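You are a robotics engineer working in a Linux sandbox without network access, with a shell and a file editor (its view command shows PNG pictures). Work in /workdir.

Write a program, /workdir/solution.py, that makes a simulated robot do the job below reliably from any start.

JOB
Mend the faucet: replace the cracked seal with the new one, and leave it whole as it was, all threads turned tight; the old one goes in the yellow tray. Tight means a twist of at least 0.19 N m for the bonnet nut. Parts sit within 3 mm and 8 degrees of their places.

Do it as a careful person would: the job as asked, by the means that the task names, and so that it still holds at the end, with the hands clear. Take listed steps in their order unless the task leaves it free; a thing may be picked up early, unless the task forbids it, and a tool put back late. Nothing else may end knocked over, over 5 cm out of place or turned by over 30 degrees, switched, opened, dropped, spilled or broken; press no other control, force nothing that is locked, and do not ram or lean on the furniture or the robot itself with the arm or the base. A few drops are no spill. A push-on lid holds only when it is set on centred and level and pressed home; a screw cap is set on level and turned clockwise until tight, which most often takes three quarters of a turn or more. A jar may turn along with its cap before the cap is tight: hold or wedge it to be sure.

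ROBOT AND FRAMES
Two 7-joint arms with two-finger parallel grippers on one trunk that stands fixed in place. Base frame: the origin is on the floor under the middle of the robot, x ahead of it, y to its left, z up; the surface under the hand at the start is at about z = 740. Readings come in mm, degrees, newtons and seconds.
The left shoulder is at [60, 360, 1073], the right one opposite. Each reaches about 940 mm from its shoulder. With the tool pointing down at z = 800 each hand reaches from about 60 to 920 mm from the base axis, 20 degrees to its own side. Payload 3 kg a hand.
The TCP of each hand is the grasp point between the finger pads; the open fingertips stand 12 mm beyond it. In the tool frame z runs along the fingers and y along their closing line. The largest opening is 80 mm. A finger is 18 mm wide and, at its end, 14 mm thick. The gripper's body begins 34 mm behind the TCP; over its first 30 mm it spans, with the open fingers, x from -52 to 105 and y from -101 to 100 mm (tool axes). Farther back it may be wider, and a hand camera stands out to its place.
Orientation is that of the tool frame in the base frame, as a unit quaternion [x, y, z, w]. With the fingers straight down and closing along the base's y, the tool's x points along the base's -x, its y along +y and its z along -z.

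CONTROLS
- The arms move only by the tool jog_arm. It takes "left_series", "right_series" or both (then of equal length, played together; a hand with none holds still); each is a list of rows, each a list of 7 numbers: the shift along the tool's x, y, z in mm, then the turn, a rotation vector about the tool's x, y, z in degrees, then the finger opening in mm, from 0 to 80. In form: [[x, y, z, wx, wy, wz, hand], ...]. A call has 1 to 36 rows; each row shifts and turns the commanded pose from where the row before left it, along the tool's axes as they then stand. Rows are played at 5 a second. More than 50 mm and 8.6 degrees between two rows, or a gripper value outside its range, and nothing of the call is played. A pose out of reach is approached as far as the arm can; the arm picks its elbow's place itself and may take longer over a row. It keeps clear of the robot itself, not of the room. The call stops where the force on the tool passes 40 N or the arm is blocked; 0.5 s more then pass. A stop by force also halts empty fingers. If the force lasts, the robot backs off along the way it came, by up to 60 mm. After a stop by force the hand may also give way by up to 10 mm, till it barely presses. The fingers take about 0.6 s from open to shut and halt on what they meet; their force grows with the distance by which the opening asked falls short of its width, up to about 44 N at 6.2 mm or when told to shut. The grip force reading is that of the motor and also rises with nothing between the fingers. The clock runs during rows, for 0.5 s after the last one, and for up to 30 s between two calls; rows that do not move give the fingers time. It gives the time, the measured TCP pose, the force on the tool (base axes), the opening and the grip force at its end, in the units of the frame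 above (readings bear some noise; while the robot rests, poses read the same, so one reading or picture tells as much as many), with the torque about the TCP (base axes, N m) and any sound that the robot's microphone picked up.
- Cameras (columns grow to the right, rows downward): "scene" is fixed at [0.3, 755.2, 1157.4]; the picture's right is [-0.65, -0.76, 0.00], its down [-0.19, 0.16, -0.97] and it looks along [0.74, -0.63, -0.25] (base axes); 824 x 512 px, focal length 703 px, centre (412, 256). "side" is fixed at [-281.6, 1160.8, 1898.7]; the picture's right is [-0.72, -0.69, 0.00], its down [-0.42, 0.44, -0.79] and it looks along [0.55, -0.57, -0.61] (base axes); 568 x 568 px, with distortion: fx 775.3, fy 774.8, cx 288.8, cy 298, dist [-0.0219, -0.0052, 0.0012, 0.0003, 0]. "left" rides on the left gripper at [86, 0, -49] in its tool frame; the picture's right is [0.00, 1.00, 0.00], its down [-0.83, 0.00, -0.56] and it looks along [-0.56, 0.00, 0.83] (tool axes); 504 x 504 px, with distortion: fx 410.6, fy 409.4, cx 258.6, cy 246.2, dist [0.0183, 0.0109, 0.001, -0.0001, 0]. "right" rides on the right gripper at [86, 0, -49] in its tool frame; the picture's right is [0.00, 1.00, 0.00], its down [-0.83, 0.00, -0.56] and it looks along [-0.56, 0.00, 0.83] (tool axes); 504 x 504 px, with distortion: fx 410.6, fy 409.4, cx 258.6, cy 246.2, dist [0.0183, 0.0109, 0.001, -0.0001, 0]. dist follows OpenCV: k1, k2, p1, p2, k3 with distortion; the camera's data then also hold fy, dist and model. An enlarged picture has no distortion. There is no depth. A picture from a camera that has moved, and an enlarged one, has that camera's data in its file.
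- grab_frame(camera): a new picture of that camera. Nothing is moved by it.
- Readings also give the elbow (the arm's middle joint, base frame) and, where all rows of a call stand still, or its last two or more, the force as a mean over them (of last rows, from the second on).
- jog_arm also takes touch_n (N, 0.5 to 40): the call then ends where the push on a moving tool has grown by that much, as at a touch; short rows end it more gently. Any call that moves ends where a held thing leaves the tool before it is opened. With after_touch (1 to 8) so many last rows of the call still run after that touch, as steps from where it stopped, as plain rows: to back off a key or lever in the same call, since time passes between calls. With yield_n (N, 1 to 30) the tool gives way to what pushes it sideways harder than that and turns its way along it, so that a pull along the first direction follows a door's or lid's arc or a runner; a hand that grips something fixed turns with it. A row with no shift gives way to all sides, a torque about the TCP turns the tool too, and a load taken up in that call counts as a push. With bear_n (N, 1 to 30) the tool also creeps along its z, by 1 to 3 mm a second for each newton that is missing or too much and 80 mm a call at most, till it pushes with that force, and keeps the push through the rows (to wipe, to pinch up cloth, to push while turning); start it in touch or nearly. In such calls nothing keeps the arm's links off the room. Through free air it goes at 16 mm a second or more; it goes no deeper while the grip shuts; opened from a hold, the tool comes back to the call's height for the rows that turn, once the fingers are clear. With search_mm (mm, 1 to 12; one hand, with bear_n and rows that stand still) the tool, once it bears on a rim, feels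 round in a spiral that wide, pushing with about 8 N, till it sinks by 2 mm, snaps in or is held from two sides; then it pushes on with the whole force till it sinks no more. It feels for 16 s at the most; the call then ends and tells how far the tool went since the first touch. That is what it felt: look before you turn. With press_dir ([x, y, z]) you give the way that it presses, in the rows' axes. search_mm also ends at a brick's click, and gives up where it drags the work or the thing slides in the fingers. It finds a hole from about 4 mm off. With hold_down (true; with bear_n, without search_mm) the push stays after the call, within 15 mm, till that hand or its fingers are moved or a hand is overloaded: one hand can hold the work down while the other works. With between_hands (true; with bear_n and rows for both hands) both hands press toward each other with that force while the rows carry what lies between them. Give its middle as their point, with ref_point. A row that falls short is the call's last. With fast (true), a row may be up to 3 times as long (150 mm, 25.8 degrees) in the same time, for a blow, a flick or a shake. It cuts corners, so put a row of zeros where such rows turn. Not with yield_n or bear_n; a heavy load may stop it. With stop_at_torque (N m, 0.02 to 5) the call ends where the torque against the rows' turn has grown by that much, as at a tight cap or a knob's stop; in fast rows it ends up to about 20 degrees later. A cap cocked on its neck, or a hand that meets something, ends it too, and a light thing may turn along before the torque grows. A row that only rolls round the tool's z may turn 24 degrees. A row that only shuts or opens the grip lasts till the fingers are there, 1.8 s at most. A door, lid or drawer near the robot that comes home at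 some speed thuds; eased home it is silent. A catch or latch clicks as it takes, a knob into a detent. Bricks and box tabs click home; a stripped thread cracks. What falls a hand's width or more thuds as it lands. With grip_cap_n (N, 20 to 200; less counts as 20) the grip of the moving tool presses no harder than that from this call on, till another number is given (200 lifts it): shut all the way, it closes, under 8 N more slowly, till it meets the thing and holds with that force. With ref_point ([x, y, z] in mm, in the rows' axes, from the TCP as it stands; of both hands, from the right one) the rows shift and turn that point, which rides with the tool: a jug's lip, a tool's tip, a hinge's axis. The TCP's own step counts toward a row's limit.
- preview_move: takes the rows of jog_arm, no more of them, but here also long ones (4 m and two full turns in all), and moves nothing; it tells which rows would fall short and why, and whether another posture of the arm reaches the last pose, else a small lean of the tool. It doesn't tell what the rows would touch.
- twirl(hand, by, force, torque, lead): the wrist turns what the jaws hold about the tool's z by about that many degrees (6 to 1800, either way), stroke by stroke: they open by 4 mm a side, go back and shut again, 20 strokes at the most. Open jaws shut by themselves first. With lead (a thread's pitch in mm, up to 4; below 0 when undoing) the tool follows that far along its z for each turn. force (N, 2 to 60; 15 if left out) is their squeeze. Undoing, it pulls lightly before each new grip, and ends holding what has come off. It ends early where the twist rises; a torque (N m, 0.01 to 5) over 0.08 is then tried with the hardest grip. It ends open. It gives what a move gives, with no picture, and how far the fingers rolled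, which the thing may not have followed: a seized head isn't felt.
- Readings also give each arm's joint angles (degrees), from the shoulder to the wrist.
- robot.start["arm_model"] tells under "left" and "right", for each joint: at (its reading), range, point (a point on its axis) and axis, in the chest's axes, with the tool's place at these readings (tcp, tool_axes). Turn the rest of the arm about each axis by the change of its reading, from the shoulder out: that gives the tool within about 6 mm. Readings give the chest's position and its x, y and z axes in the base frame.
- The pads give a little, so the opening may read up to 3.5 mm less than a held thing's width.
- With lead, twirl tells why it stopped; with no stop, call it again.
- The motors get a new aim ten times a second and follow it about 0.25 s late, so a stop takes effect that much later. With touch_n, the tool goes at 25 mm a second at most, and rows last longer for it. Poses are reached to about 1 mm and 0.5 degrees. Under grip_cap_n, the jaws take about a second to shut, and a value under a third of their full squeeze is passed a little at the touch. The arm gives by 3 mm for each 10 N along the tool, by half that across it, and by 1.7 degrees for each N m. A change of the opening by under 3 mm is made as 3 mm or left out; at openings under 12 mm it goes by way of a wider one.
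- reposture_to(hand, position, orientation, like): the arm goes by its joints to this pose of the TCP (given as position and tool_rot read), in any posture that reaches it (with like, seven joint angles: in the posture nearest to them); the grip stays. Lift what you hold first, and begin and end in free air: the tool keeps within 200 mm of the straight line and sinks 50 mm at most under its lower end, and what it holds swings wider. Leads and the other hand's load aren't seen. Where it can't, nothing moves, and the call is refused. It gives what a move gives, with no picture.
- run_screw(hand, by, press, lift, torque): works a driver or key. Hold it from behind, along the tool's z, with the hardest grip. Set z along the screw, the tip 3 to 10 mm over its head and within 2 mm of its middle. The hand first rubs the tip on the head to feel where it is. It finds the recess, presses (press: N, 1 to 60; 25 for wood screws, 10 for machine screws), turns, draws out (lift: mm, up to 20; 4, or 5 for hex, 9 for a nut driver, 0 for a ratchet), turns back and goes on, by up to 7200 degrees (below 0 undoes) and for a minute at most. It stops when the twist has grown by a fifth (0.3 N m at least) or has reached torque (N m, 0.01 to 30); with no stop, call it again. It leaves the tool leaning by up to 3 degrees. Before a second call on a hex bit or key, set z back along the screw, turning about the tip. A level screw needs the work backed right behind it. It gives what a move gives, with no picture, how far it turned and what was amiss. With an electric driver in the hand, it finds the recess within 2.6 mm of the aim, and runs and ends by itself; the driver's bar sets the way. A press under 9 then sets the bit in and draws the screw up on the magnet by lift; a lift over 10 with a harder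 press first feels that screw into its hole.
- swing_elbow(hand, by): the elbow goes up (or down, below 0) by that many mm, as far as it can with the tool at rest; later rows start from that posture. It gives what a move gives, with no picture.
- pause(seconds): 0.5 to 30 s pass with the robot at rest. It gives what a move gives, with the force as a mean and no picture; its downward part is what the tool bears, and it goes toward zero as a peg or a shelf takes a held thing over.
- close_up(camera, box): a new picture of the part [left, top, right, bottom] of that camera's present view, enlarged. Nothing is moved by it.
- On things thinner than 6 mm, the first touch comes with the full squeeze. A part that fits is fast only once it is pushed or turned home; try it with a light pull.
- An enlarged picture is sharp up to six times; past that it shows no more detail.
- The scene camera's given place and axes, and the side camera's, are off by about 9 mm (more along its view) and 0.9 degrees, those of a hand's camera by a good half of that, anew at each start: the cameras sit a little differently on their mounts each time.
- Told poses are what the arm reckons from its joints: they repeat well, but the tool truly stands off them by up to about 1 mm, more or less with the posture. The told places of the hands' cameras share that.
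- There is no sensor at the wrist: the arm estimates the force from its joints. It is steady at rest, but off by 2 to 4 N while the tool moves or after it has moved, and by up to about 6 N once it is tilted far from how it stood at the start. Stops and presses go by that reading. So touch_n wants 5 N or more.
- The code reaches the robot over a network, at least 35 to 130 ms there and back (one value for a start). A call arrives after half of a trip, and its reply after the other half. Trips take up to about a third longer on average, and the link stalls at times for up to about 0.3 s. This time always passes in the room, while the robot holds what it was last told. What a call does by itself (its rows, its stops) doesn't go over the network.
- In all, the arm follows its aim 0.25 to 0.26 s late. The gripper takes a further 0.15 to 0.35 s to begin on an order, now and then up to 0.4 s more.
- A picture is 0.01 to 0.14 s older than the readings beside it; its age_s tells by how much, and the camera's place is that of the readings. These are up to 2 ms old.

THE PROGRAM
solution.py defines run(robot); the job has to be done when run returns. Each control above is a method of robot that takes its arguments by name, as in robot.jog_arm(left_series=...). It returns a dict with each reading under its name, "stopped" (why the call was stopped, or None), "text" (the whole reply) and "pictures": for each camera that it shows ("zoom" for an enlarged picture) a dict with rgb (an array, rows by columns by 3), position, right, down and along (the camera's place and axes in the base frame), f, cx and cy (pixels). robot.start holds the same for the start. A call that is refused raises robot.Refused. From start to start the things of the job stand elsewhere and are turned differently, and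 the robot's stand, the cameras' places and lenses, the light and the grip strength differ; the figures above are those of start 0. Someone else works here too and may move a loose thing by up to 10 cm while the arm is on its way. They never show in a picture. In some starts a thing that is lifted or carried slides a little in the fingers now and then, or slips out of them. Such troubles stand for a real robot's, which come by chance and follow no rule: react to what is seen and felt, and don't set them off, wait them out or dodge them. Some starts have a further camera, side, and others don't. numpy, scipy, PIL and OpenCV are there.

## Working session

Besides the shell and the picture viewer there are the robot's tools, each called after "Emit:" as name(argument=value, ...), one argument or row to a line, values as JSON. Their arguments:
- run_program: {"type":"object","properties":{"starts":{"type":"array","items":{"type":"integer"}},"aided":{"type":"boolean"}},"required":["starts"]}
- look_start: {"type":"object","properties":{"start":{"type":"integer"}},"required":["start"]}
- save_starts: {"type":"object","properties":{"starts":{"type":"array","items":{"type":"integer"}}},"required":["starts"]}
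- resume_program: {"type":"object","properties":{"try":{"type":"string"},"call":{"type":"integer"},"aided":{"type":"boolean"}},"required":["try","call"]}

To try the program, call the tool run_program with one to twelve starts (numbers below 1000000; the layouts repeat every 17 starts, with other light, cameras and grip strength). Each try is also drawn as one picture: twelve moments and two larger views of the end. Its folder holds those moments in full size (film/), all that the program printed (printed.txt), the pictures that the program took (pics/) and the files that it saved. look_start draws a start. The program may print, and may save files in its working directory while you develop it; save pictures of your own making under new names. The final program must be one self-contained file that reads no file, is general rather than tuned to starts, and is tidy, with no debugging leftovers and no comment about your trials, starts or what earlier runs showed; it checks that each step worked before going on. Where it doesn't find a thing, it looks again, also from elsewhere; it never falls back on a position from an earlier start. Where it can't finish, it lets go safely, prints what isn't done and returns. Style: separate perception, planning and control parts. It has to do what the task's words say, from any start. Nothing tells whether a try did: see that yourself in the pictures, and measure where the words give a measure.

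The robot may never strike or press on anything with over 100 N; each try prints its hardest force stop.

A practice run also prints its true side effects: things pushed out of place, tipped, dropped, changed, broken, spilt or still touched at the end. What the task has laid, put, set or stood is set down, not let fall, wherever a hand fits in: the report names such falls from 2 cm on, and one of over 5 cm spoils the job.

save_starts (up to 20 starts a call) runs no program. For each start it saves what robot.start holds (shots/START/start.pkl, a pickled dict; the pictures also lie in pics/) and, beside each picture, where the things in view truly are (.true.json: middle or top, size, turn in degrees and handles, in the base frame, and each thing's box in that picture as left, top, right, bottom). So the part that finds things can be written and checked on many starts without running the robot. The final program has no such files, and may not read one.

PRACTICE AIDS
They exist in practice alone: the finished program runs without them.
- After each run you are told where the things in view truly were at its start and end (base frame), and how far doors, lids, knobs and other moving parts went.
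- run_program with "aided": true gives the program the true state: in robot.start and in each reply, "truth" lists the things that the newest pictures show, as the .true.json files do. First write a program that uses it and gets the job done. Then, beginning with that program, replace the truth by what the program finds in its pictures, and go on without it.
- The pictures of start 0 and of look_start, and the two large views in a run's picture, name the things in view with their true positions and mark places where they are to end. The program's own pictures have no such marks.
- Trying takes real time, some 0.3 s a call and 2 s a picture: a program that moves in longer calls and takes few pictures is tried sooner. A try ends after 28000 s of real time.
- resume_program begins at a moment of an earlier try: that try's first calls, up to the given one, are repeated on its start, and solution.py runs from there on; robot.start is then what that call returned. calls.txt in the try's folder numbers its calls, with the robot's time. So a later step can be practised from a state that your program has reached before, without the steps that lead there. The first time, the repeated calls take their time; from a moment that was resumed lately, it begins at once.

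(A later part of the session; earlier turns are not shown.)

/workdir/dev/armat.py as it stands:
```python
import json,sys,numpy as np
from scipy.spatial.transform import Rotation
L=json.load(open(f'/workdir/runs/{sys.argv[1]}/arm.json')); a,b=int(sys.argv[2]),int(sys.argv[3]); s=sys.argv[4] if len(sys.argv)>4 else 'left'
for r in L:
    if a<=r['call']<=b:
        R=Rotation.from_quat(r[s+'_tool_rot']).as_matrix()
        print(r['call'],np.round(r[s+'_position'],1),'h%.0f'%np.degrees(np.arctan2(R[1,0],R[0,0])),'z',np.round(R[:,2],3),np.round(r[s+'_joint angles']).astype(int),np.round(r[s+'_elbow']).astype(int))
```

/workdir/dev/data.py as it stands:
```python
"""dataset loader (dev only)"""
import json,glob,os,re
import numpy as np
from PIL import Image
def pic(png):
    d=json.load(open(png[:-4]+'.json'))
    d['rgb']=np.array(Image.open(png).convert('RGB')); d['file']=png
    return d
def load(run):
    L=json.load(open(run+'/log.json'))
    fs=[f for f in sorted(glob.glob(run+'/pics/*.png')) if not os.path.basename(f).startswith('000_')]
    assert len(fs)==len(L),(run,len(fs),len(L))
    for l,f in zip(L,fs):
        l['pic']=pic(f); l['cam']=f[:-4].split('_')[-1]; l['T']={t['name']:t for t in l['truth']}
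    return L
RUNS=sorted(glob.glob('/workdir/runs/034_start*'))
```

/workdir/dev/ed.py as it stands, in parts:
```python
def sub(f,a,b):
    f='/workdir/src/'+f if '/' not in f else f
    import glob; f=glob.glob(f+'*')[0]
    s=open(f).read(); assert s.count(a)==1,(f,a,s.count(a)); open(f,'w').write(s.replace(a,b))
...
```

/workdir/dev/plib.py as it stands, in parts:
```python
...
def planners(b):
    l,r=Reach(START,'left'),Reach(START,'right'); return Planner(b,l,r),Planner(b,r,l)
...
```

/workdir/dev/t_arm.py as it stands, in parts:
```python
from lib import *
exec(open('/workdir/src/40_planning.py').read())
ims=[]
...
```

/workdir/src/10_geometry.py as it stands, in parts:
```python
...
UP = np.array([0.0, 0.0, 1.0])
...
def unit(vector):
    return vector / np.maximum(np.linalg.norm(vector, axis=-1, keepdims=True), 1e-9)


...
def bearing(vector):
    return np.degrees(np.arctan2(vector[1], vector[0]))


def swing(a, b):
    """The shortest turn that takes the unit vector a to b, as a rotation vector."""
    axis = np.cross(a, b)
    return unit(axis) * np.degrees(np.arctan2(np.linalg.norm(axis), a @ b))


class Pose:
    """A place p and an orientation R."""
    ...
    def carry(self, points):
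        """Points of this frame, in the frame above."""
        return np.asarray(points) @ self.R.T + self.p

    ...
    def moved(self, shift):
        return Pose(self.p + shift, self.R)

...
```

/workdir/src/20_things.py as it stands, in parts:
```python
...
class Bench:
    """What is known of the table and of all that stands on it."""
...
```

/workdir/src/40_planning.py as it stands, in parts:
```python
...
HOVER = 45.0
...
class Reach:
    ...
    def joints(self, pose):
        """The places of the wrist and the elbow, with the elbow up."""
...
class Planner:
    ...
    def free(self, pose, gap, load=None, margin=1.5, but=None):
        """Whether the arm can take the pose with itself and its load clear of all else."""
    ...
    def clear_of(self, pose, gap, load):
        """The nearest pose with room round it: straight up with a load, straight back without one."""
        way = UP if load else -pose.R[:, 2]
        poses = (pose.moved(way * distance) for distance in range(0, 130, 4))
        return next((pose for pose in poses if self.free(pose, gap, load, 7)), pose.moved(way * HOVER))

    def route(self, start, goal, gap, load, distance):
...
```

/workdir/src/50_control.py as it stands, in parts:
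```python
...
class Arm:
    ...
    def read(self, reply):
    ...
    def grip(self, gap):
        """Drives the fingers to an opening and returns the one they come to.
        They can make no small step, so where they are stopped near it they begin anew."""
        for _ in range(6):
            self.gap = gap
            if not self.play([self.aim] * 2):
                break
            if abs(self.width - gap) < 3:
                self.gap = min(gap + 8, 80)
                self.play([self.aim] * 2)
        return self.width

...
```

```bash
cd /workdir; sed -n '/STEP put_on nut/,$p' runs/075_start139/printed.txt | cut -c1-220 | head -70; python3 dev/armat.py 075_start139 185 225 | head -50
```

```text
STEP put_on nut c167 t454 cpu58
  169 trk nut s0.66 (480.3 -64.3 740.1) h-126 t0.1 E(-0.7 -0.4 -0.4)
  171 trk nut s0.67 (480.3 -64.0 739.8) h-126 t0.2 E(-0.7 -0.1 -0.7)
  173 feel l (0.5 -0.3 35.3)>(0.4 -0.1 0.0) h84 l0 w69.5
  175 feel l (0.3 -0.2 -15.9)>(-0.0 -0.1 -0.1) h84 l0 w46.4
  176 held nut s0.74 (480.2 -64.1 756.3) h-126 t0.2 E(-0.7 -0.1 0.8) mv(0.3 -0.0 0.6)
   STOPPED 177 stopped in row 7 (left hand): the held thing left the tool; the comman
Trying again: the part slipped out of the fingers
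  183 id nut s0.54 (575.4 -74.0 762.2) h-139 t90.3 E(1.3 -2.1 -2.0) 4s
  187 id nut s0.66 (573.9 -72.0 764.1) h42 t89.9 E(-0.2 -0.0 0.1) 7s
  189 trk nut s0.72 (574.1 -71.8 764.5) h-138 t89.9 E(-0.0 0.2 0.6)
  191 trk nut s0.72 (573.9 -71.8 764.3) h-138 t89.9 E(-0.2 0.2 0.4)
  193 feel l (0.4 0.2 34.6)>(-0.1 0.0 0.2) h-48 l0 w69.5
  195 feel l (-0.4 -0.4 -15.5)>(-0.2 -0.4 -0.1) h-48 l0 w47.5
  196 held nut s0.84 (574.4 -71.7 780.3) h-138 t89.9 E(0.3 0.2 1.4) mv(0.9 0.9 0.3)
   STOPPED 197 stopped in row 19 (left hand): the held thing left the tool; the comma
Trying again: the part slipped out of the fingers
  203 id nut s0.74 (414.9 26.0 764.4) h137 t91.1 E(0.5 0.6 -0.2) 3s
  207 id nut s0.69 (414.9 25.5 763.4) h123 t89.8 E(0.3 0.4 -0.5) 7s
  209 trk nut s0.68 (414.7 25.2 764.5) h-54 t90.0 E(0.1 0.1 0.5)
  211 trk nut s0.68 (414.8 25.5 764.0) h-54 t90.0 E(0.2 0.5 0.1)
  213 feel l (0.3 -0.2 35.7)>(0.3 -0.3 0.6) h36 l0 w69.9
  215 feel l (0.4 -0.2 -15.4)>(0.2 -0.4 0.2) h36 l0 w46.7
  216 held nut s0.82 (414.8 25.3 778.7) h-53 t89.2 E(0.2 0.2 0.1) mv(0.1 -0.2 -0.8)
  218 held nut s0.84 (419.0 -36.3 766.4) h54 t1.5 E(-0.6 -0.5 0.9) mv(-0.5 -0.6 0.7)
  220 feel l (0.7 0.3 14.9)>(0.9 -0.1 5.3) h81 l89 w46.7 touch
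  224 trk nut s0.65 (421.1 -34.2 740.0) h54 t0.3 E(0.1 0.9 -0.5)
Trying again: the arm fell short of its goal
Trying again: the left hand does not get clear of the table
Trying again: the left hand does not get clear of the table
Trying again: the left hand does not get clear of the table
Trying again: the left hand does not get clear of the table
Trying again: the left hand does not get clear of the table
Trying again: the left hand does not get clear of the table
Stopped: the left hand does not get clear of the table. Not done: put on the nut, put on the sleeve, put on the handle, see that the cracked seal is still in the tray.
END calls 241 t581 cpu88 elbow-362.9
                                                                                                                                                                                                                            
186 [602.4 -68.3 907.3] h79 z [ 0.016  0.091 -0.996] [ 20  39  24  89 -23  59 -48] [ 291  241 1271]
188 [ 613.5 -115.6  808.9] h-48 z [ 0.001  0.002 -1.   ] [  12   61   41   77  -42   57 -167] [ 349  244 1173]
190 [ 614.2 -114.9  809. ] h-48 z [ 0.001  0.002 -1.   ] [  12   61   40   78  -42   57 -167] [ 349  245 1173]
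192 [ 614.1 -115.2  799. ] h-48 z [ 0.001  0.002 -1.   ] [  12   62   40   77  -43   57 -167] [ 350  243 1167]
193 [ 613.6 -115.4  764.6] h-48 z [ 0.001  0.002 -1.   ] [  14   65   38   75  -44   54 -167] [ 353  237 1147]
194 [ 613.3 -115.8  764.9] h-47 z [-0.003 -0.003 -1.   ] [  13   65   38   75  -44   54 -166] [ 354  238 1147]
195 [ 613.5 -115.8  780.3] h-47 z [-0.003 -0.003 -1.   ] [  13   64   39   76  -43   55 -166] [ 352  240 1157]
197 [509.6  74.3 828.1] h17 z [ 0.04   0.743 -0.668] [ 26  39  20 104 -46  83 -84] [ 281  220 1269]
198 [509.7  74.3 827.9] h17 z [ 0.04   0.744 -0.667] [ 26  39  20 104 -46  83 -84] [ 281  220 1269]
199 [509.7  74.3 827.9] h17 z [ 0.04   0.744 -0.667] [ 26  39  20 104 -46  83 -84] [ 281  220 1269]
200 [509.6  74.4 828.2] h17 z [ 0.04   0.744 -0.667] [ 26  39  20 104 -46  83 -84] [ 281  220 1269]
201 [507.5  40.8 858. ] h17 z [ 0.039  0.744 -0.667] [ 28  39  22  99 -44  88 -85] [ 274  210 1269]
202 [ 400.6  126.1 1016.7] h146 z [-0.073  0.05  -0.996] [ 18 -17  17 144   6  58  -4] [  35  343 1398]
204 [417.6  63.9 908.9] h140 z [-0.066  0.058 -0.996] [ 19   4  21 140  -2  41   1] [ 143  301 1383]
206 [447.1  74.4 908.2] h80 z [ 0.01   0.087 -0.996] [ 16   5  22 139 -10  39 -55] [ 154  302 1380]
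208 [462.9  60.4 808.7] h36 z [ 0.  0. -1.] [ 11  23  23 136 -22  24 -92] [ 244  291 1334]
210 [462.2  59.  810.1] h36 z [ 0.001 -0.002 -1.   ] [ 11  23  23 136 -21  24 -92] [ 243  291 1335]
212 [463.   59.7 799.8] h36 z [ 0.001 -0.002 -1.   ] [ 12  24  22 135 -23  23 -91] [ 250  288 1329]
213 [463.   59.6 764.7] h36 z [ 0.001 -0.002 -1.   ] [ 15  30  18 134 -27  20 -88] [ 271  277 1308]
214 [463.1  59.7 764.7] h36 z [ 0.001 -0.002 -1.   ] [ 15  30  18 134 -27  20 -88] [ 271  277 1308]
215 [462.9  59.5 780.3] h36 z [ 0.003 -0.001 -1.   ] [ 14  28  20 134 -25  21 -89] [ 262  283 1317]
217 [419.7 -36.3 824.8] h74 z [ 0.16   0.987 -0.015] [ 66  68  -2  66 -43 124 -31] [ 196   66 1113]
219 [420.9 -35.6 809. ] h97 z [ 0.16   0.987 -0.01 ] [ 66  71  -2  64 -43 124 -30] [ 196   64 1098]
220 [421.1 -36.  799.4] h99 z [ 0.159  0.987 -0.008] [ 66  73  -2  62 -43 124 -30] [ 197   64 1089]
221 [420.4 -35.9 799.8] h97 z [ 0.161  0.987 -0.01 ] [ 66  72  -2  62 -43 124 -30] [ 197   64 1090]
222 [420.4 -35.9 799.9] h91 z [ 0.161  0.987 -0.011] [ 66  72  -2  62 -43 124 -30] [ 197   64 1090]
223 [413.8 -81.  800.2] h95 z [ 0.159  0.987 -0.012] [ 69  87  -5  35 -44 134 -40] [ 181   64 1006]
225 [411.7 -85.  799.9] h70 z [ 0.16   0.987 -0.011] [ 70  94  -8  25 -44 137 -46] [177  72 972]
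```

```bash
cd /workdir; sed -n '/STEP put_on new seal/,/STEP put_on cart/p' runs/075_start136/printed.txt | cut -c1-200 | head -70; cat runs/075_start136/calls.txt | sed -n 170,200p | cut -c1-200; python3 - <<'E'
import pickle
d=pickle.load(open('/workdir/runs/075_start139/state_167.pkl','rb'))
print(d['start']['arm_model']['left'])
E
```

```text
STEP put_on new seal c170 t454 cpu54
  172 trk new seal s0.88 (673.5 -53.5 740.1) h5 t0.0 E(-0.5 -0.5 0.7)
  174 trk new seal s0.87 (673.4 -53.2 740.0) h5 t0.0 E(-0.6 -0.2 0.6)
  176 feel l (-0.2 -0.1 35.4)>(0.3 -0.1 -0.1) h120 l0 w56.0
   STOPPED 177 stopped in row 2 (left hand): the held thing left the tool; the comman
   STOPPED 179 stopped in row 2 (left hand): the held thing left the tool; the comman
   STOPPED 181 stopped in row 2 (left hand): the held thing left the tool; the comman
   STOPPED 183 stopped in row 2 (left hand): the held thing left the tool; the comman
   STOPPED 185 stopped in row 2 (left hand): the held thing left the tool; the comman
   STOPPED 187 stopped in row 2 (left hand): the held thing left the tool; the comman
  189 feel l (0.0 0.0 0.0)>(0.0 0.0 -0.1) h120 l0 w40.3
Trying again: the fingers did not close on the new seal
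  194 id new seal s0.55 (673.6 -53.4 740.0) h-176 t0.0 E(-0.4 -0.4 0.6) 6s
  198 id new seal s0.71 (673.0 -53.4 740.0) h4 t0.0 E(-1.0 -0.4 0.6) 12s
  200 trk new seal s0.86 (673.0 -53.7 740.2) h4 t0.1 E(-1.0 -0.7 0.8)
  202 trk new seal s0.87 (672.9 -53.5 740.1) h4 t0.1 E(-1.1 -0.5 0.7)
  204 feel l (-0.4 0.0 35.6)>(0.0 0.0 0.1) h120 l0 w56.0
   STOPPED 205 stopped in row 2 (left hand): the held thing left the tool; the comman
   STOPPED 207 stopped in row 2 (left hand): the held thing left the tool; the comman
   STOPPED 209 stopped in row 2 (left hand): the held thing left the tool; the comman
   STOPPED 211 stopped in row 2 (left hand): the held thing left the tool; the comman
   STOPPED 213 stopped in row 2 (left hand): the held thing left the tool; the comman
   STOPPED 215 stopped in row 2 (left hand): the held thing left the tool; the comman
  217 feel l (0.0 0.0 0.0)>(0.0 0.0 0.0) h120 l0 w40.3
Trying again: the fingers did not close on the new seal
  222 id new seal s0.56 (673.4 -54.4 740.0) h1 t0.0 E(0.4 -0.4 0.6) 5s
  226 id new seal s0.71 (672.8 -54.0 740.1) h2 t0.0 E(-0.2 0.0 0.7) 11s
  228 trk new seal s0.86 (672.4 -55.0 740.1) h2 t0.1 E(-0.6 -0.0 -0.3)
  230 trk new seal s-0.02 (672.8 -55.3 740.1) h-31 t0.1 E(3.8 77.7 0.7)
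Trying again: the new seal is not where it should be
  232 id new seal s0.57 (668.7 -133.4 740.0) h7 t0.0 E(-0.3 -0.4 0.6) 5s
  236 id new seal s0.69 (668.5 -133.8 739.9) h8 t0.0 E(-0.5 -0.8 0.5) 10s
  238 trk new seal s0.85 (668.5 -133.1 740.0) h7 t0.1 E(-0.5 -0.1 0.6)
  240 trk new seal s0.86 (668.3 -133.1 740.2) h8 t0.2 E(-0.6 -0.1 0.8)
  242 feel l (0.0 0.2 35.3)>(0.0 -0.8 0.0) h8 l0 w56.0
   STOPPED 243 stopped in row 2 (left hand): the held thing left the tool; the comman
  246 feel l (-0.1 0.0 -16.1)>(0.2 0.1 0.2) h7 l0 w33.0
  247 held new seal s0.80 (668.8 -133.4 756.6) h7 t0.0 E(-0.2 0.6 0.2) mv(0.1 -0.6 0.3)
  249 held new seal s0.74 (668.6 70.7 884.0) h90 t0.2 E(-0.3 -0.3 -0.4) mv(-0.4 0.0 -0.4)
  252 feel l (0.2 -0.3 23.9)>(0.2 -0.3 3.8) h90 l1 w33.8 touch
  257 stk new seal s0.92 (669.2 70.2 856.0) h90 t0.4 E(-0.8 0.2 0.6) off(0.2 -0.1 -0.0)
STEP put_on cartridge c257 t620 cpu114
170 453.9 s grab_frame
171 457.2 s jog_arm
172 457.3 s grab_frame
173 459.0 s jog_arm
174 459.1 s grab_frame
175 460.8 s jog_arm
176 463.2 s jog_arm
177 464.7 s jog_arm
178 466.1 s jog_arm
179 467.6 s jog_arm
180 468.8 s jog_arm
181 470.1 s jog_arm
182 471.3 s jog_arm
183 472.6 s jog_arm
184 474.0 s jog_arm
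185 475.4 s jog_arm
186 476.8 s jog_arm
187 478.1 s jog_arm
188 479.5 s jog_arm
189 480.3 s jog_arm
190 481.1 s jog_arm
191 482.4 s jog_arm
192 484.0 s jog_arm
193 486.4 s jog_arm
194 486.5 s grab_frame
195 494.3 s jog_arm
196 494.4 s grab_frame
197 497.4 s jog_arm
198 497.5 s grab_frame
199 511.6 s jog_arm
200 511.7 s grab_frame
{'at': [3.49, -25.61, 5.44, 126.29, 2.36, 79.17, 7.93], 'range': [[-164.0, 164.0], [-99.0, 99.0], [-164.0, 164.0], [6.0, 174.0], [-164.0, 164.0], [-33.0, 179.0], [-209.0, 119.0]], 'point': [[60.0, 360.0, 0.0], [60.0, 360.0, 0.0], [-76.3, 368.3, 285.0], [-2.9, 356.0, 320.5], [385.5, 298.2, 329.6], [385.5, 298.2, 329.6], [472.8, 286.1, 222.7]], 'axis': [[0.0, 0.0, -1.0], [0.0609, 0.9981, 0.0], [0.4314, -0.0263, -0.9018], [0.146, 0.9884, 0.041], [-0.9729, 0.136, 0.187], [0.1385, 0.9904, 0.0006], [-0.0009, -0.0005, 1.0]], 'slides': [False, False, False, False, False, False, False], 'tcp': [472.9, 286.2, 122.7], 'tool_axes': [[-1.0, 0.0006, -0.0009], [0.0006, 1.0, 0.0005], [0.0009, 0.0005, -1.0]]}
```

```bash
cd /workdir; python3 dev/armat.py 075_start139 222 245 | head -50; cat dev/plib.py; python3 - <<'E'
import json
L=json.load(open('/workdir/runs/075_start136/arm.json'))
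print(L[0].keys())
E
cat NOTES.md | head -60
```

```text
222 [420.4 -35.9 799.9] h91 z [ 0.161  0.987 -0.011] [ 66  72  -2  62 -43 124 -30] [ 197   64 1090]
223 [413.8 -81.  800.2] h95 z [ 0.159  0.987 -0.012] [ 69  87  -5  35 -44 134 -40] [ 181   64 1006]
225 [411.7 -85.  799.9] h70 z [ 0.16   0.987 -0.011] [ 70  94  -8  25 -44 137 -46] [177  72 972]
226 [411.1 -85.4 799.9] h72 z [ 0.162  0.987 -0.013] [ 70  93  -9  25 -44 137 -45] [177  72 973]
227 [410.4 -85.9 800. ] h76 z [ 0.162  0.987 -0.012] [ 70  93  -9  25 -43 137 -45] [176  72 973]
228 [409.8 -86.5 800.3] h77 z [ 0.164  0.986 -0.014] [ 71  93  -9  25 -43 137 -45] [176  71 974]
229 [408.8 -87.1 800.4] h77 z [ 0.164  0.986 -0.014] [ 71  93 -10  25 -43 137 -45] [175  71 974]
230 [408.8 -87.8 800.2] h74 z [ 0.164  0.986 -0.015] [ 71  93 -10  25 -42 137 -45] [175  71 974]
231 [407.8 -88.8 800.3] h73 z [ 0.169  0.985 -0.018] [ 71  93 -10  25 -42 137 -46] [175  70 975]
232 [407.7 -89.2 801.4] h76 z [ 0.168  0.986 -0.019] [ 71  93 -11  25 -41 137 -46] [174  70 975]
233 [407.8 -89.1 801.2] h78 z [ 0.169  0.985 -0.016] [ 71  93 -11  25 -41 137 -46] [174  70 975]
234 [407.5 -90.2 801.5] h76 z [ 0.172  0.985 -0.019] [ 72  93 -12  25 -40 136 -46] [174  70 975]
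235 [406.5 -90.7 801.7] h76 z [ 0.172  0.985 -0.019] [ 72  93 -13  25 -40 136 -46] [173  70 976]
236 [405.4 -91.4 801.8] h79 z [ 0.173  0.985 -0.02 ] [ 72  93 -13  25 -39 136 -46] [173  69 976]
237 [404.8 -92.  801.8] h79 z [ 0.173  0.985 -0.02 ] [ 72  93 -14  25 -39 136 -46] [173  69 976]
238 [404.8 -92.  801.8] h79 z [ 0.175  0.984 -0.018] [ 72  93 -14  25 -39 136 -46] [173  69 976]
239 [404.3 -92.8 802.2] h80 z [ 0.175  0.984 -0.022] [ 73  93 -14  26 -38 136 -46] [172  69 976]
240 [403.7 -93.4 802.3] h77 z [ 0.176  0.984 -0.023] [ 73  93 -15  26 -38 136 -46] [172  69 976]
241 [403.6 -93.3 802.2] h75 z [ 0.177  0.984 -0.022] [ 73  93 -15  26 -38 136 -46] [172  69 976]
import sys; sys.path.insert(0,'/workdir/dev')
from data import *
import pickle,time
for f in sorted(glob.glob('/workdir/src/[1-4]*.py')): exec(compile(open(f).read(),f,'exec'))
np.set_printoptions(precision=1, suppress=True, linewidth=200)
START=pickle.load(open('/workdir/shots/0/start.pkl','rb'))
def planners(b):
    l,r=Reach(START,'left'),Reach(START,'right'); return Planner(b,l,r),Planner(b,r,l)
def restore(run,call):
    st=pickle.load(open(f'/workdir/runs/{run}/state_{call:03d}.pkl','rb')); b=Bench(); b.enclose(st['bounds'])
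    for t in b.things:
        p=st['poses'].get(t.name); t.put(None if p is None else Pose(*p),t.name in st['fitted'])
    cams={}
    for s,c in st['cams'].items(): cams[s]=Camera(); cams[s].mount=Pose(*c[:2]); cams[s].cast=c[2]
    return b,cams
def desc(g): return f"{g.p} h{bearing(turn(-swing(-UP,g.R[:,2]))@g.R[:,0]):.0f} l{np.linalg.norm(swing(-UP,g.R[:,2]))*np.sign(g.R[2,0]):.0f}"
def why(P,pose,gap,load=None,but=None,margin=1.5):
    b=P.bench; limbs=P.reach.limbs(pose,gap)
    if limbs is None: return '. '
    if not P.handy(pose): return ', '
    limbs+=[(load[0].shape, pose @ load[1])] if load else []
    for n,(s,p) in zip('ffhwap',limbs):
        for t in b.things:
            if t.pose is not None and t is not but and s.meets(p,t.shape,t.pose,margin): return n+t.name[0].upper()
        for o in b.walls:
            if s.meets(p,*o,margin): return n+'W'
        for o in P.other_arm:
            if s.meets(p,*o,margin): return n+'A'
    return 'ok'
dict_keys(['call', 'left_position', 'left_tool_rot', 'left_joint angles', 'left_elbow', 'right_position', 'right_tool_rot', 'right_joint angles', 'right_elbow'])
```

```bash
cd /workdir; cat > dev/t_bend.py <<'E'
from plib import *
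import json
b=Bench(); L,R=planners(b)
rows=[]
for f in sorted(glob.glob('/workdir/runs/0[5-9]*/arm.json')):
    for r in json.load(open(f)):
        for s,P in (('left',L),('right',R)):
            j=r[s+'_joint angles']
            if j[5]>108 or j[1]>80 or j[3]<32:
                pose=Pose(r[s+'_position'],Rotation.from_quat(r[s+'_tool_rot']).as_matrix())
                re=P.reach; flange=pose.carry((0,0,-207)); w,e=re.joints(pose)
                forward, aside = unit(flange - e), unit(np.cross(UP, flange - re.shoulder))
                along, down, across = pose.R[:, 2] @ np.transpose([forward, np.cross(aside, forward), aside])
                rows.append((f.split('/')[3],r['call'],s,np.round(j).astype(int),round(bearing((along,down))),round(np.linalg.norm(w-re.shoulder)),round(np.linalg.norm(swing(-UP,pose.R[:,2])))))
seen={}
for r in rows:
    k=(r[0],r[2])
    if k not in seen or r[3][5]>seen[k][3][5]: seen[k]=r
for r in sorted(seen.values(),key=lambda r:-r[3][5])[:25]: print(*r)
print()
seen={}
for r in rows:
    k=(r[0],r[2])
    if k not in seen or r[3][1]>seen[k][3][1]: seen[k]=r
for r in sorted(seen.values(),key=lambda r:-r[3][1])[:12]: print(*r)
print([r for r in rows if r[0]=='075_start139'][:8])
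E
cd dev; python3 t_bend.py
```

```text
075_start139 225 left [ 70  94  -8  25 -44 137 -46] 153 718 89
067_start109 267 left [ 50  73   4  60 -34 133 -21] 140 686 90
069_start118 223 left [ 78  77 -17  58 -35 122 -38] 143 691 91
067_start111 410 left [ 39  55   3  94 -32 118 -14] 126 596 90
059_start13 526 left [-85 -46  58 104  31 114 -30] 110 552 14
059_start2 281 left [ 28  67   2  58  -4 113   1] 119 693 58
054_start5 281 right [   2   69   37   58  -12  112 -152] 119 692 55
059_start13 380 right [-31 -76  54 130  58 110  42] 84 415 5
060_start2 9 left [ 17  19  17  66   2 108  35] 115 679 14
061_start11 202 left [ -30   86   91   82  -87   92 -209] 70 622 0
060_start12 308 left [  83   80  -77  120   88   74 -129] 47 467 0
063_start1 135 left [  20   81   24   35  -26   67 -144] 79 717 0
064_start1 126 right [  19   81   12   36  -26   54 -126] 68 716 15
060_start16 194 left [ 16  80  16  38  -8  51 -38] 67 716 15
066_start35 182 right [ 19  82  12  38  10  42 -52] 58 716 26
066_start18 370 left [  27   88   12   27  -28   41 -148] 56 719 28
067_start106 227 left [ 118   99  -84  164  164   39 -189] -35 272 81
060_start16 230 right [  21   84    8   35  -28   38 -141] 54 717 28
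067_start103 206 right [ 19  85   9  36  41  38 100] 46 716 43
074_start120 170 right [19 84  9 38 42 38 98] 45 714 43
075_start137 170 right [18 85 10 37 45 38 95] 43 715 46
075_start135 137 left [ 14  82  13  40   1  36 -32] 54 715 26
074_start119 149 right [   9   80   19   47  -66   25 -118] 34 702 40
075_start136 162 right [  10   80   18   46  -66   25 -118] 34 703 40
069_start115 148 right [   8   82   22   47  -45   15 -157] 32 703 40

064_start1 51 right [ -20   99   76   65  -66   31 -208] 31 672 47
067_start106 227 left [ 118   99  -84  164  164   39 -189] -35 272 81
060_start12 356 left [ -81   96   64  130 -164   28 -118] -35 423 59
075_start139 225 left [ 70  94  -8  25 -44 137 -46] 153 718 89
066_start18 370 left [  27   88   12   27  -28   41 -148] 56 719 28
061_start14 275 left [-104   87   49  145 -157   -5 -125] -35 263 70
061_start11 202 left [ -30   86   91   82  -87   92 -209] 70 622 0
059_start13 232 right [   4   85   29   45  -55   17 -155] 33 704 40
067_start103 206 right [ 19  85   9  36  41  38 100] 46 716 43
075_start137 170 right [18 85 10 37 45 38 95] 43 715 46
060_start16 144 left [ 14  84  14  37  -1  37 -32] 55 717 26
060_start16 230 right [  21   84    8   35  -28   38 -141] 54 717 28
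[('075_start139', 217, 'left', array([ 66,  68,  -2,  66, -43, 124, -31]), 139, 673, 89), ('075_start139', 219, 'left', array([ 66,  71,  -2,  64, -43, 124, -30]), 139, 678, 89), ('075_start139', 220, 'left', array([ 66,  73,  -2,  62, -43, 124, -30]), 139, 682, 90), ('075_start139', 221, 'left', array([ 66,  72,  -2,  62, -43, 124, -30]), 139, 681, 89), ('075_start139', 222, 'left', array([ 66,  72,  -2,  62, -43, 124, -30]), 139, 681, 89), ('075_start139', 223, 'left', array([ 69,  87,  -5,  35, -44, 134, -40]), 150, 716, 89), ('075_start139', 225, 'left', array([ 70,  94,  -8,  25, -44, 137, -46]), 153, 718, 89), ('075_start139', 226, 'left', array([ 70,  93,  -9,  25, -44, 137, -45]), 152, 718, 89)]
```

```bash
cd /workdir; cat dev/build.sh; cp solution.py /tmp/sol_dev_backup.py; cat > solution.py <<'E'
def run(robot):
    def g(gap,n=2,**k):
        r=robot.jog_arm(left_series=[[0,0,0,0,0,0,gap]]*n,**k)
        print(gap,n,r['left_finger_gap'],r['left_grip_force'],r['stopped'],r['time_s'])
        return r
    r=g(32); print(r['text'])
    g(32); g(32); g(40)
    g(32,1); g(32,1); g(32); g(40)
    g(31.5); g(31.5); g(40)
    g(31); g(31); g(40)
    g(30); g(30); g(40)
    g(32); g(29); g(40)
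    print(' '*2500)
E
```

```text
#!/bin/bash
# build.sh [dev|final] [extra file]
cd /workdir
if [ "$1" = final ]; then cat src/*.py > solution.py; else cat src/*.py dev/wrap.py $2 > solution.py; fi
python3 -m py_compile solution.py && wc -l solution.py
```

Emit:
resume_program(
  try="075_start136",
  call=176,
  aided=true,
)

```text
start 136: the program ran to its end; ended at 489 s after 20 calls; force stops 0; side effects: none; picture: runs/076_start136/film.png
truly, at the start (base frame, mm): new seal middle [674.0, -53.0, 744.0], turned -175.0 degrees; faucet handle middle [670.0, 107.0, 936.0], turned -90.0 degrees; trim sleeve middle [670.0, 70.0, 879.0], turned -90.0 degrees; scrap top [900.0, -78.0, 744.0], turned -87.0 degrees
truly, at the end (base frame, mm): new seal middle [674.0, -53.0, 744.0], turned -176.0 degrees; faucet cartridge middle [421.0, 230.0, 774.0], turned -91.0 degrees; pressure ring middle [421.0, 230.0, 775.0], turned -91.0 degrees; faucet handle middle [510.0, 110.0, 757.0], turned -91.0 degrees; bonnet nut middle [509.0, -71.0, 773.0], turned 44.0 degrees; trim sleeve middle [542.0, 290.0, 780.0], turned -90.0 degrees; cracked seal middle [895.0, -80.0, 748.0], turned 179.0 degrees; scrap top [900.0, -78.0, 744.0], turned -87.0 degrees; yellow tray middle [900.0, -78.0, 752.0], turned -87.0 degrees
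```

```bash
cd /workdir; cut -c1-250 runs/076_start136/printed.txt | head -60
```

```text
32 2 29.4 28.6 stopped in row 2 (left hand): the held thing left the tool; the commanded pose is now the measured one 464.7
time_s: 464.7
left_position: [673.8, -53.3, 753.4]
left_tool_rot: [0.498, 0.867, -0.001, -0.001]
left_ft_force: [-0.4, 1.0, -0.4]
left_mean force: [-0.4, 0.99, -0.32]
left_torque: [-0.24, 0.08, 0.14]
left_finger_gap: 29.4
left_grip_force: 28.6
left_joint angles: [24.4, 60.7, 13.2, 72.9, -15.4, 48.1, -18.4]
left_elbow: [338.9, 213.0, 1156.9]
right_position: [480.1, -329.8, 1247.9]
right_tool_rot: [-0.001, 0.993, -0.001, -0.12]
right_ft_force: [-0.8, 1.1, 0.5]
right_mean force: [-0.74, 1.01, 0.45]
right_torque: [-0.02, 0.0, -0.13]
right_finger_gap: 80.0
right_grip_force: 0.0
right_joint angles: [4.7, -14.9, -0.9, 106.7, 0.6, 102.0, 3.8]
right_elbow: [59.0, -361.0, 1400.0]
left joints allow a turn about the tool's z of: [200.0, -160.0]
chest position: [0.1, 0.1, 1072.9]
chest axes: [[1.0, 0.0, 0.0], [0.0, 1.0, 0.0], [0.0, 0.0, 1.0]]
stopped in row 2 (left hand): the held thing left the tool; the commanded pose is now the measured one
32 2 29.4 27.7 None 465.6
32 2 29.4 28.3 None 466.6
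40 2 40.3 0.1 None 468.0
32 1 29.4 28.0 stopped in row 1 (left hand): the held thing left the tool; the commanded pose is now the measured one 469.5
32 1 29.4 28.0 None 470.3
32 2 29.4 27.9 None 471.3
40 2 40.3 0.0 None 472.4
31.5 2 29.8 30.1 stopped in row 2 (left hand): the held thing left the tool; the commanded pose is now the measured one 474.1
31.5 2 31.4 1.8 None 475.6
40 2 39.7 0.0 None 476.8
31 2 32.3 6.8 None 478.0
31 2 32.3 7.1 None 478.9
40 2 40.3 0.0 None 480.3
30 2 31.7 11.8 None 482.4
30 2 31.7 11.3 None 483.4
40 2 39.7 0.0 None 484.6
32 2 32.6 4.3 None 486.0
29 2 30.9 16.9 None 487.7
40 2 39.8 0.0 None 489.0
                                                                                                                                                                                                                                                          
```

```bash
cd /workdir/dev; python3 - <<'EOF'
from ed import *
sub('50_control','''        """Drives the fingers to an opening and returns the one they come to.
        They can make no small step, so where they are stopped near it they begin anew."""
        for _ in range(6):
            self.gap = gap
''','''        """Drives the fingers to an opening and returns the one they come to. A touch too light to hold
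        stops them; as they can make no small step, they then begin anew, for a little less."""
        for less in np.arange(0, 3, 0.5):
            self.gap = max(gap - less, 0)
''')
sub('40_planning','''        """The nearest pose with room round it: straight up with a load, straight back without one."""
        way = UP if load else -pose.R[:, 2]
        poses = (pose.moved(way * distance) for distance in range(0, 130, 4))
        return next((pose for pose in poses if self.free(pose, gap, load, 7)), pose.moved(way * HOVER))
''','''        """The nearest pose with room round it: straight back if the hand is empty, or else straight up."""
        ways = [UP] if load else [-pose.R[:, 2], UP]
        poses = (pose.moved(way * distance) for way, distance in product(ways, range(0, 130, 4)))
        return next((pose for pose in poses if self.free(pose, gap, load, 7)), pose.moved(ways[0] * HOVER))
''')
EOF
cd ..; cat dev/ed.py; sed -n '/STEP put_on new seal/,/STEP put_on ring/p' runs/075_start134/printed.txt | cut -c1-170 | head -150
```

```text
def sub(f,a,b):
    f='/workdir/src/'+f if '/' not in f else f
    import glob; f=glob.glob(f+'*')[0]
    s=open(f).read(); assert s.count(a)==1,(f,a,s.count(a)); open(f,'w').write(s.replace(a,b))
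def between(f,a,b,new):
    import glob; f=glob.glob('/workdir/src/'+f+'*')[0]
    s=open(f).read(); i=s.index(a); j=s.index(b,i) if b else len(s); open(f,'w').write(s[:i]+new+s[j:])
STEP put_on new seal c141 t411 cpu47
  143 trk new seal s0.82 (582.7 226.5 739.9) h32 t0.1 E(-0.3 -0.5 0.5)
  145 trk new seal s0.81 (582.2 226.7 739.7) h32 t0.1 E(-0.8 -0.3 0.3)
  147 feel l (0.2 0.0 35.3)>(0.3 -0.2 0.2) h212 l0 w55.5
  149 feel l (0.3 -0.2 -15.8)>(0.0 -0.4 -0.2) h212 l0 w33.0
  150 held new seal s0.75 (582.4 225.7 755.9) h32 t0.3 E(-0.6 -1.3 0.5) mv(0.5 -0.8 0.5)
  152 held new seal s0.68 (669.0 119.6 885.2) h-90 t0.5 E(-1.0 0.6 0.8) mv(-0.3 0.0 0.3)
  155 feel l (0.6 -0.3 24.5)>(0.3 -0.8 18.8) h90 l0 w33.0 touch
  157 held new seal s0.71 (668.6 120.8 881.3) h-88 t7.3 E(-1.3 0.2 0.9) mv(-0.1 0.6 1.1)
  159 held new seal s0.70 (669.7 120.1 884.3) h-91 t0.7 E(-1.3 1.1 0.9) mv(0.2 0.0 0.1)
  162 feel l (-0.2 0.2 24.1)>(-0.3 -0.1 16.6) h90 l8 w33.6 touch
  164 held new seal s0.49 (668.8 120.2 881.3) h-87 t4.9 E(-1.0 0.8 -0.1) tilt13 mv(-0.2 0.4 0.6)
  166 held new seal s0.82 (669.9 119.9 889.4) h-90 t8.6 E(-1.1 0.2 -0.1) mv(0.1 0.7 0.5)
  169 feel l (0.5 0.2 28.1)>(0.5 0.6 18.4) h86 l21 w33.9 touch
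  171 held new seal s0.77 (669.6 119.0 884.1) h-90 t0.5 E(-1.4 -0.0 -0.3) mv(-0.0 0.0 0.3)
  173 held new seal s0.62 (669.5 119.4 888.2) h-92 t2.7 E(-0.5 -0.4 0.8) mv(0.4 -0.2 0.4)
  176 feel l (0.1 -0.7 28.1)>(0.6 0.2 9.9) h88 l19 w33.6 touch
  178 held new seal s0.54 (667.5 119.7 881.0) h-90 t8.6 E(-0.7 -0.0 -1.5) tilt3 mv(-0.1 0.7 -3.3)
Trying again: the new seal does not go in
  180 held new seal s0.60 (667.7 119.1 880.7) h-90 t9.4 E(-0.6 -1.6 -1.8) tilt3 mv(-0.0 0.0 -0.3)
  182 feel l (0.0 -0.2 33.0)>(0.3 0.2 3.1) h42 l28 w33.0 touch
  187 id new seal s0.59 (415.7 -50.8 740.0) h45 t0.0 E(-1.3 0.2 0.6) 6s
  191 id new seal s0.65 (416.3 -50.7 741.0) h45 t0.0 E(-0.7 0.3 1.6) 12s
  193 trk new seal s-0.11 (415.4 -50.2 741.0) h147 t0.0 E(-53.6 41.8 1.6)
Trying again: the new seal is not where it should be
  195 id new seal s0.60 (468.1 -92.3 740.0) h28 t0.0 E(-0.9 -0.3 0.6) 5s
  199 id new seal s0.66 (468.2 -93.1 740.0) h28 t0.0 E(-0.8 -1.1 0.6) 11s
  201 trk new seal s0.83 (468.3 -92.9 740.0) h-152 t0.1 E(-0.7 -0.9 0.6)
  203 trk new seal s0.82 (468.3 -93.0 740.0) h-152 t0.1 E(-0.7 -1.0 0.6)
  205 feel l (-0.1 -0.0 34.5)>(0.2 -0.0 -0.3) h208 l0 w56.1
   STOPPED 206 stopped in row 2 (left hand): the held thing left the tool; the comman
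  209 feel l (0.0 0.1 -16.1)>(-0.2 -0.4 -0.2) h208 l0 w33.0
  210 held new seal s0.78 (468.5 -94.2 756.2) h-152 t0.3 E(-0.5 -1.2 -0.2) mv(0.4 -0.8 0.4)
  212 held new seal s0.70 (668.8 119.5 885.2) h90 t0.5 E(-1.1 0.4 0.8) mv(-0.1 0.0 0.1)
  215 feel l (0.1 0.3 24.1)>(0.1 0.1 17.3) h90 l1 w33.0 touch
  217 held new seal s0.53 (668.9 119.3 881.4) h82 t3.0 E(-1.0 0.5 -1.0) tilt5 mv(-0.3 -0.2 0.7)
  219 held new seal s0.52 (669.4 119.5 884.7) h88 t0.8 E(-0.6 -0.4 -0.7) tilt5 mv(-0.0 -0.0 0.3)
  222 feel l (0.4 0.2 23.4)>(0.3 0.2 16.9) h100 l4 w33.0 touch
  224 held new seal s0.44 (668.4 119.3 880.4) h88 t4.5 E(-1.2 -0.6 -3.0) tilt11 mv(-0.6 -0.1 -0.1)
Trying again: the new seal is not in the fingers as it should be
  226 held new seal s0.44 (670.0 119.7 880.5) h92 t1.9 E(-0.1 -0.2 -2.9) tilt11 mv(0.8 -0.0 0.3)
  228 feel l (-0.3 0.2 31.2)>(0.5 0.7 1.9) h100 l4 w29.1
  233 id new seal s0.58 (415.1 -46.4 740.0) h-76 t0.0 E(-0.9 0.6 0.6) 5s
  237 id new seal s0.67 (415.2 -47.3 740.2) h-77 t0.0 E(-0.8 -0.3 0.8) 10s
  239 trk new seal s0.74 (414.7 -47.0 740.1) h103 t0.1 E(-1.3 -0.0 0.7)
  241 trk new seal s0.73 (415.1 -47.0 739.9) h103 t0.1 E(-0.9 -0.0 0.5)
  243 feel l (-0.4 0.2 34.5)>(0.1 0.6 -0.2) h103 l0 w56.1
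   STOPPED 244 stopped in row 2 (left hand): the held thing left the tool; the comman
  247 feel l (0.0 0.0 -16.0)>(0.2 -0.4 0.3) h103 l0 w33.0
  248 held new seal s0.83 (414.1 -48.0 755.9) h103 t0.0 E(-0.9 -1.0 -0.5) mv(-0.8 -0.2 -0.4)
  250 held new seal s0.78 (669.6 118.8 884.4) h91 t0.3 E(-1.4 -0.2 0.0) mv(0.3 0.0 0.3)
  253 feel l (0.3 0.6 24.0)>(0.4 0.6 18.2) h90 l0 w33.0 touch
  255 held new seal s0.77 (671.1 119.9 882.5) h90 t0.4 E(-0.9 -1.1 0.1) mv(0.5 -0.0 2.1)
  257 held new seal s0.82 (669.5 119.4 883.1) h90 t0.6 E(-0.4 -1.6 -0.3) mv(-0.2 -0.0 -0.4)
  260 feel l (-0.2 -0.1 24.1)>(0.6 -0.2 15.9) h90 l1 w33.6 touch
  262 held new seal s0.83 (667.8 118.8 882.1) h92 t8.7 E(-0.4 -1.5 -0.4) mv(-0.1 -0.7 1.4)
  264 held new seal s0.85 (669.0 119.4 888.7) h91 t0.8 E(-1.1 -0.6 0.3) mv(0.1 0.0 0.4)
  267 feel l (0.3 0.2 28.1)>(-0.3 0.2 8.6) h87 l8 w33.6 touch
  269 held new seal s0.85 (669.2 119.0 883.4) h90 t0.4 E(-0.8 -0.1 -0.0) mv(-0.2 0.0 -0.0)
  271 held new seal s0.78 (669.2 119.8 887.8) h90 t1.3 E(-0.8 0.6 0.4) mv(0.1 0.0 0.7)
  274 feel l (0.0 -0.3 28.1)>(-0.2 -0.1 8.8) h88 l7 w33.6 touch
  276 held new seal s0.82 (669.1 119.8 884.0) h90 t0.9 E(-0.9 -0.3 0.6) mv(0.1 0.0 0.0)
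Trying again: the new seal does not go in
  278 held new seal s0.80 (669.1 119.9 883.9) h90 t0.9 E(-0.9 -0.2 0.5) mv(-0.0 -0.0 0.0)
  280 feel l (-0.0 0.2 32.7)>(0.1 -0.2 2.4) h88 l6 w33.3 touch
  285 id new seal s0.59 (414.0 -49.1 740.0) h-90 t0.0 E(-1.0 0.9 0.6) 5s
  289 id new seal s0.64 (414.1 -50.4 739.2) h-90 t0.0 E(-0.9 -0.4 -0.2) 10s
  291 trk new seal s0.75 (414.4 -49.5 739.4) h90 t0.1 E(-0.6 0.5 -0.0)
  293 trk new seal s0.75 (413.7 -50.1 739.6) h90 t0.1 E(-1.3 -0.1 0.2)
  295 feel l (0.5 -0.1 35.4)>(0.0 -0.7 0.1) h90 l0 w56.1
   STOPPED 296 stopped in row 2 (left hand): the held thing left the tool; the comman
  299 feel l (0.0 0.0 -16.0)>(-0.1 0.1 0.1) h90 l0 w33.0
  300 held new seal s0.75 (412.9 -49.7 756.5) h90 t0.4 E(-1.1 0.3 0.1) mv(-0.9 0.0 0.9)
  302 held new seal s0.75 (669.6 119.3 884.4) h90 t0.3 E(-1.4 -0.6 0.0) mv(0.1 -0.0 -0.2)
  305 feel l (0.1 0.3 23.4)>(-0.2 0.3 17.1) h90 l1 w33.6 touch
  307 held new seal s0.85 (669.7 119.8 880.8) h90 t1.7 E(-1.2 -0.1 0.4) mv(-0.1 -0.1 0.6)
  309 held new seal s0.86 (669.1 119.4 883.7) h90 t0.4 E(-1.0 -0.6 0.3) mv(-0.2 -0.0 -0.5)
  312 feel l (0.5 -0.3 24.5)>(0.0 -0.4 18.3) h91 l2 w33.6 touch
  314 held new seal s0.86 (670.3 120.1 879.8) h90 t0.2 E(-0.6 -0.9 -0.6) mv(0.3 -0.0 0.0)
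  316 held new seal s0.84 (669.7 119.9 884.0) h90 t0.5 E(-0.3 -0.1 -0.4) mv(0.1 0.0 0.4)
  319 feel l (0.4 0.3 23.7)>(-0.1 -0.1 4.3) h91 l2 w33.6 touch
  324 stk new seal s0.95 (669.0 119.4 856.2) h90 t0.3 E(-1.0 -0.7 0.8) off(-0.2 0.5 0.2)
STEP put_on cartridge c324 t725 cpu134
  326 trk cartridge s0.38 (565.0 -49.2 739.7) h162 t0.6 E(0.1 -0.9 0.2)
  328 trk cartridge s0.36 (564.3 -49.2 739.7) h167 t0.7 E(-0.6 -0.8 0.2)
  330 feel l (0.8 0.5 34.5)>(0.3 0.2 -0.2) h167 l0 w55.8
  332 feel l (0.2 0.3 -16.2)>(-0.1 0.2 0.0) h167 l0 w33.3
  333 held cartridge s0.76 (564.0 -49.4 757.0) h169 t0.4 E(-1.2 -1.5 0.5) mv(0.1 -0.2 1.1)
  335 held cartridge s0.76 (670.0 119.7 885.7) h91 t0.5 E(-0.9 0.9 1.2) mv(0.0 -0.4 0.5)
  338 feel l (-0.1 -0.1 15.6)>(0.2 -0.3 11.4) h88 l1 w33.3 touch
  342 held cartridge s0.80 (668.9 120.3 881.3) h92 t0.9 E(-0.6 -0.9 0.8) mv(-0.6 0.3 -0.9)
  345 feel l (-0.5 1.3 15.4)>(-0.4 0.1 10.2) h176 l0 w33.3 touch
  349 held cartridge s0.78 (668.3 121.0 881.7) h93 t0.4 E(-0.6 0.2 1.2) mv(-0.0 -0.4 0.7)
  352 feel l (-0.3 0.1 15.5)>(0.0 -0.5 11.1) h84 l1 w33.3 touch
  356 held cartridge s0.79 (669.0 121.2 880.8) h93 t1.3 E(-0.2 -0.8 0.3) mv(-0.7 -0.2 -1.3)
  359 feel l (-0.3 -0.2 15.7)>(-0.4 -0.0 9.2) h172 l0 w33.3 touch
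   STOPPED 360 stopped in row 3 (left hand): it sank and bears again, or is held from two sides; the commanded pose is now the measured one
Trying again: the cartridge does not go in
  363 held cartridge s0.79 (669.3 118.5 881.5) h-179 t1.2 E(-1.1 -0.8 1.0) mv(-0.7 0.2 0.9)
  365 feel l (0.1 0.1 54.4)>(0.7 -0.5 25.3) h172 l2 w33.3 touch
  370 id cartridge s0.43 (565.3 -49.4 739.9) h-13 t0.0 E(-0.7 -0.4 0.4)
  370 id cartridge s0.05 (565.3 -49.5 739.9) h-11 t0.1 E(-0.7 -0.5 0.4)
  374 id cartridge s0.45 (565.9 -50.1 739.0) h3 t0.2 E(-0.3 -1.2 -0.5) 4s
  374 id cartridge s0.09 (565.8 -50.0 739.4) h4 t0.1 E(-0.3 -1.0 -0.1) 3s
  376 trk cartridge s0.45 (566.3 -50.4 739.7) h-173 t0.1 E(0.3 -1.5 0.2)
  378 trk cartridge s0.48 (565.6 -50.2 739.2) h-172 t0.1 E(-0.4 -1.2 -0.3)
  380 feel l (0.1 -1.0 35.3)>(0.2 -0.9 0.1) h188 l0 w57.0
  382 feel l (-0.2 -0.6 -16.2)>(-0.3 -0.7 0.1) h188 l0 w33.9
  383 held cartridge s0.75 (566.0 -51.5 757.5) h-172 t1.1 E(-1.6 -0.7 0.9) mv(0.7 -1.2 2.3)
  385 held cartridge s0.75 (669.7 119.1 885.0) h90 t0.7 E(-1.2 1.5 1.5) mv(0.3 -0.4 0.0)
  388 feel l (-0.5 0.1 15.6)>(-0.5 0.0 11.3) h91 l1 w33.9 touch
  392 held cartridge s0.81 (668.7 120.7 881.7) h90 t0.9 E(-1.8 -1.4 1.2) mv(-0.2 -0.2 -0.3)
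  395 feel l (-0.0 0.7 14.7)>(0.4 -0.1 5.3) h181 l1 w33.9 touch
  400 stk cartridge s0.81 (669.1 119.4 864.5) h89 t0.3 E(-0.9 -0.7 0.0) off(-0.1 0.4 -0.5)
STEP put_on ring c400 t919 cpu153
```

```bash
cd /workdir; cat > dev/tries.py <<'E'
import glob,re,sys,collections
first=sys.argv[1]
for step in ('put_on new seal','put_on cartridge','put_on nut','put_on sleeve','put_on handle'):
    out=[]
    for f in sorted(glob.glob('/workdir/runs/*/printed.txt')):
        run=f.split('/')[3]
        if run<first: continue
        t=open(f).read()
        if 'STEP '+step not in t: continue
        s=t.split('STEP '+step)[1].split('\nSTEP')[0]
        n=len(re.findall(r'feel l \([-\d.]+ [-\d.]+ [\d.]+\)>.* h[-\d]+ l\d+ w[\d.]+ touch',s))
        a=s.count('Trying again')
        out.append((n,a,run))
    print(step,sorted(collections.Counter(o[0] for o in out).items()),'retries',sorted(collections.Counter(o[1] for o in out).items()),[o[2] for o in out if o[0]>3])
E
python3 dev/tries.py 066
```

```text
put_on new seal [(0, 5), (1, 30), (2, 2), (3, 4), (10, 1), (15, 1)] retries [(0, 32), (1, 6), (3, 2), (4, 2), (9, 1)] ['067_start111', '075_start134']
put_on cartridge [(0, 8), (1, 33), (7, 1)] retries [(0, 40), (1, 2)] ['075_start134']
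put_on nut [(0, 1), (1, 35), (2, 4), (4, 1), (10, 1)] retries [(0, 33), (1, 3), (2, 1), (3, 1), (4, 1), (9, 3)] ['067_start109', '074_start123']
put_on sleeve [(2, 37), (3, 1), (7, 1)] retries [(0, 35), (1, 3), (2, 1)] ['067_start111']
put_on handle [(0, 6), (1, 34), (4, 1)] retries [(0, 36), (1, 4), (9, 1)] ['073_start2']
```

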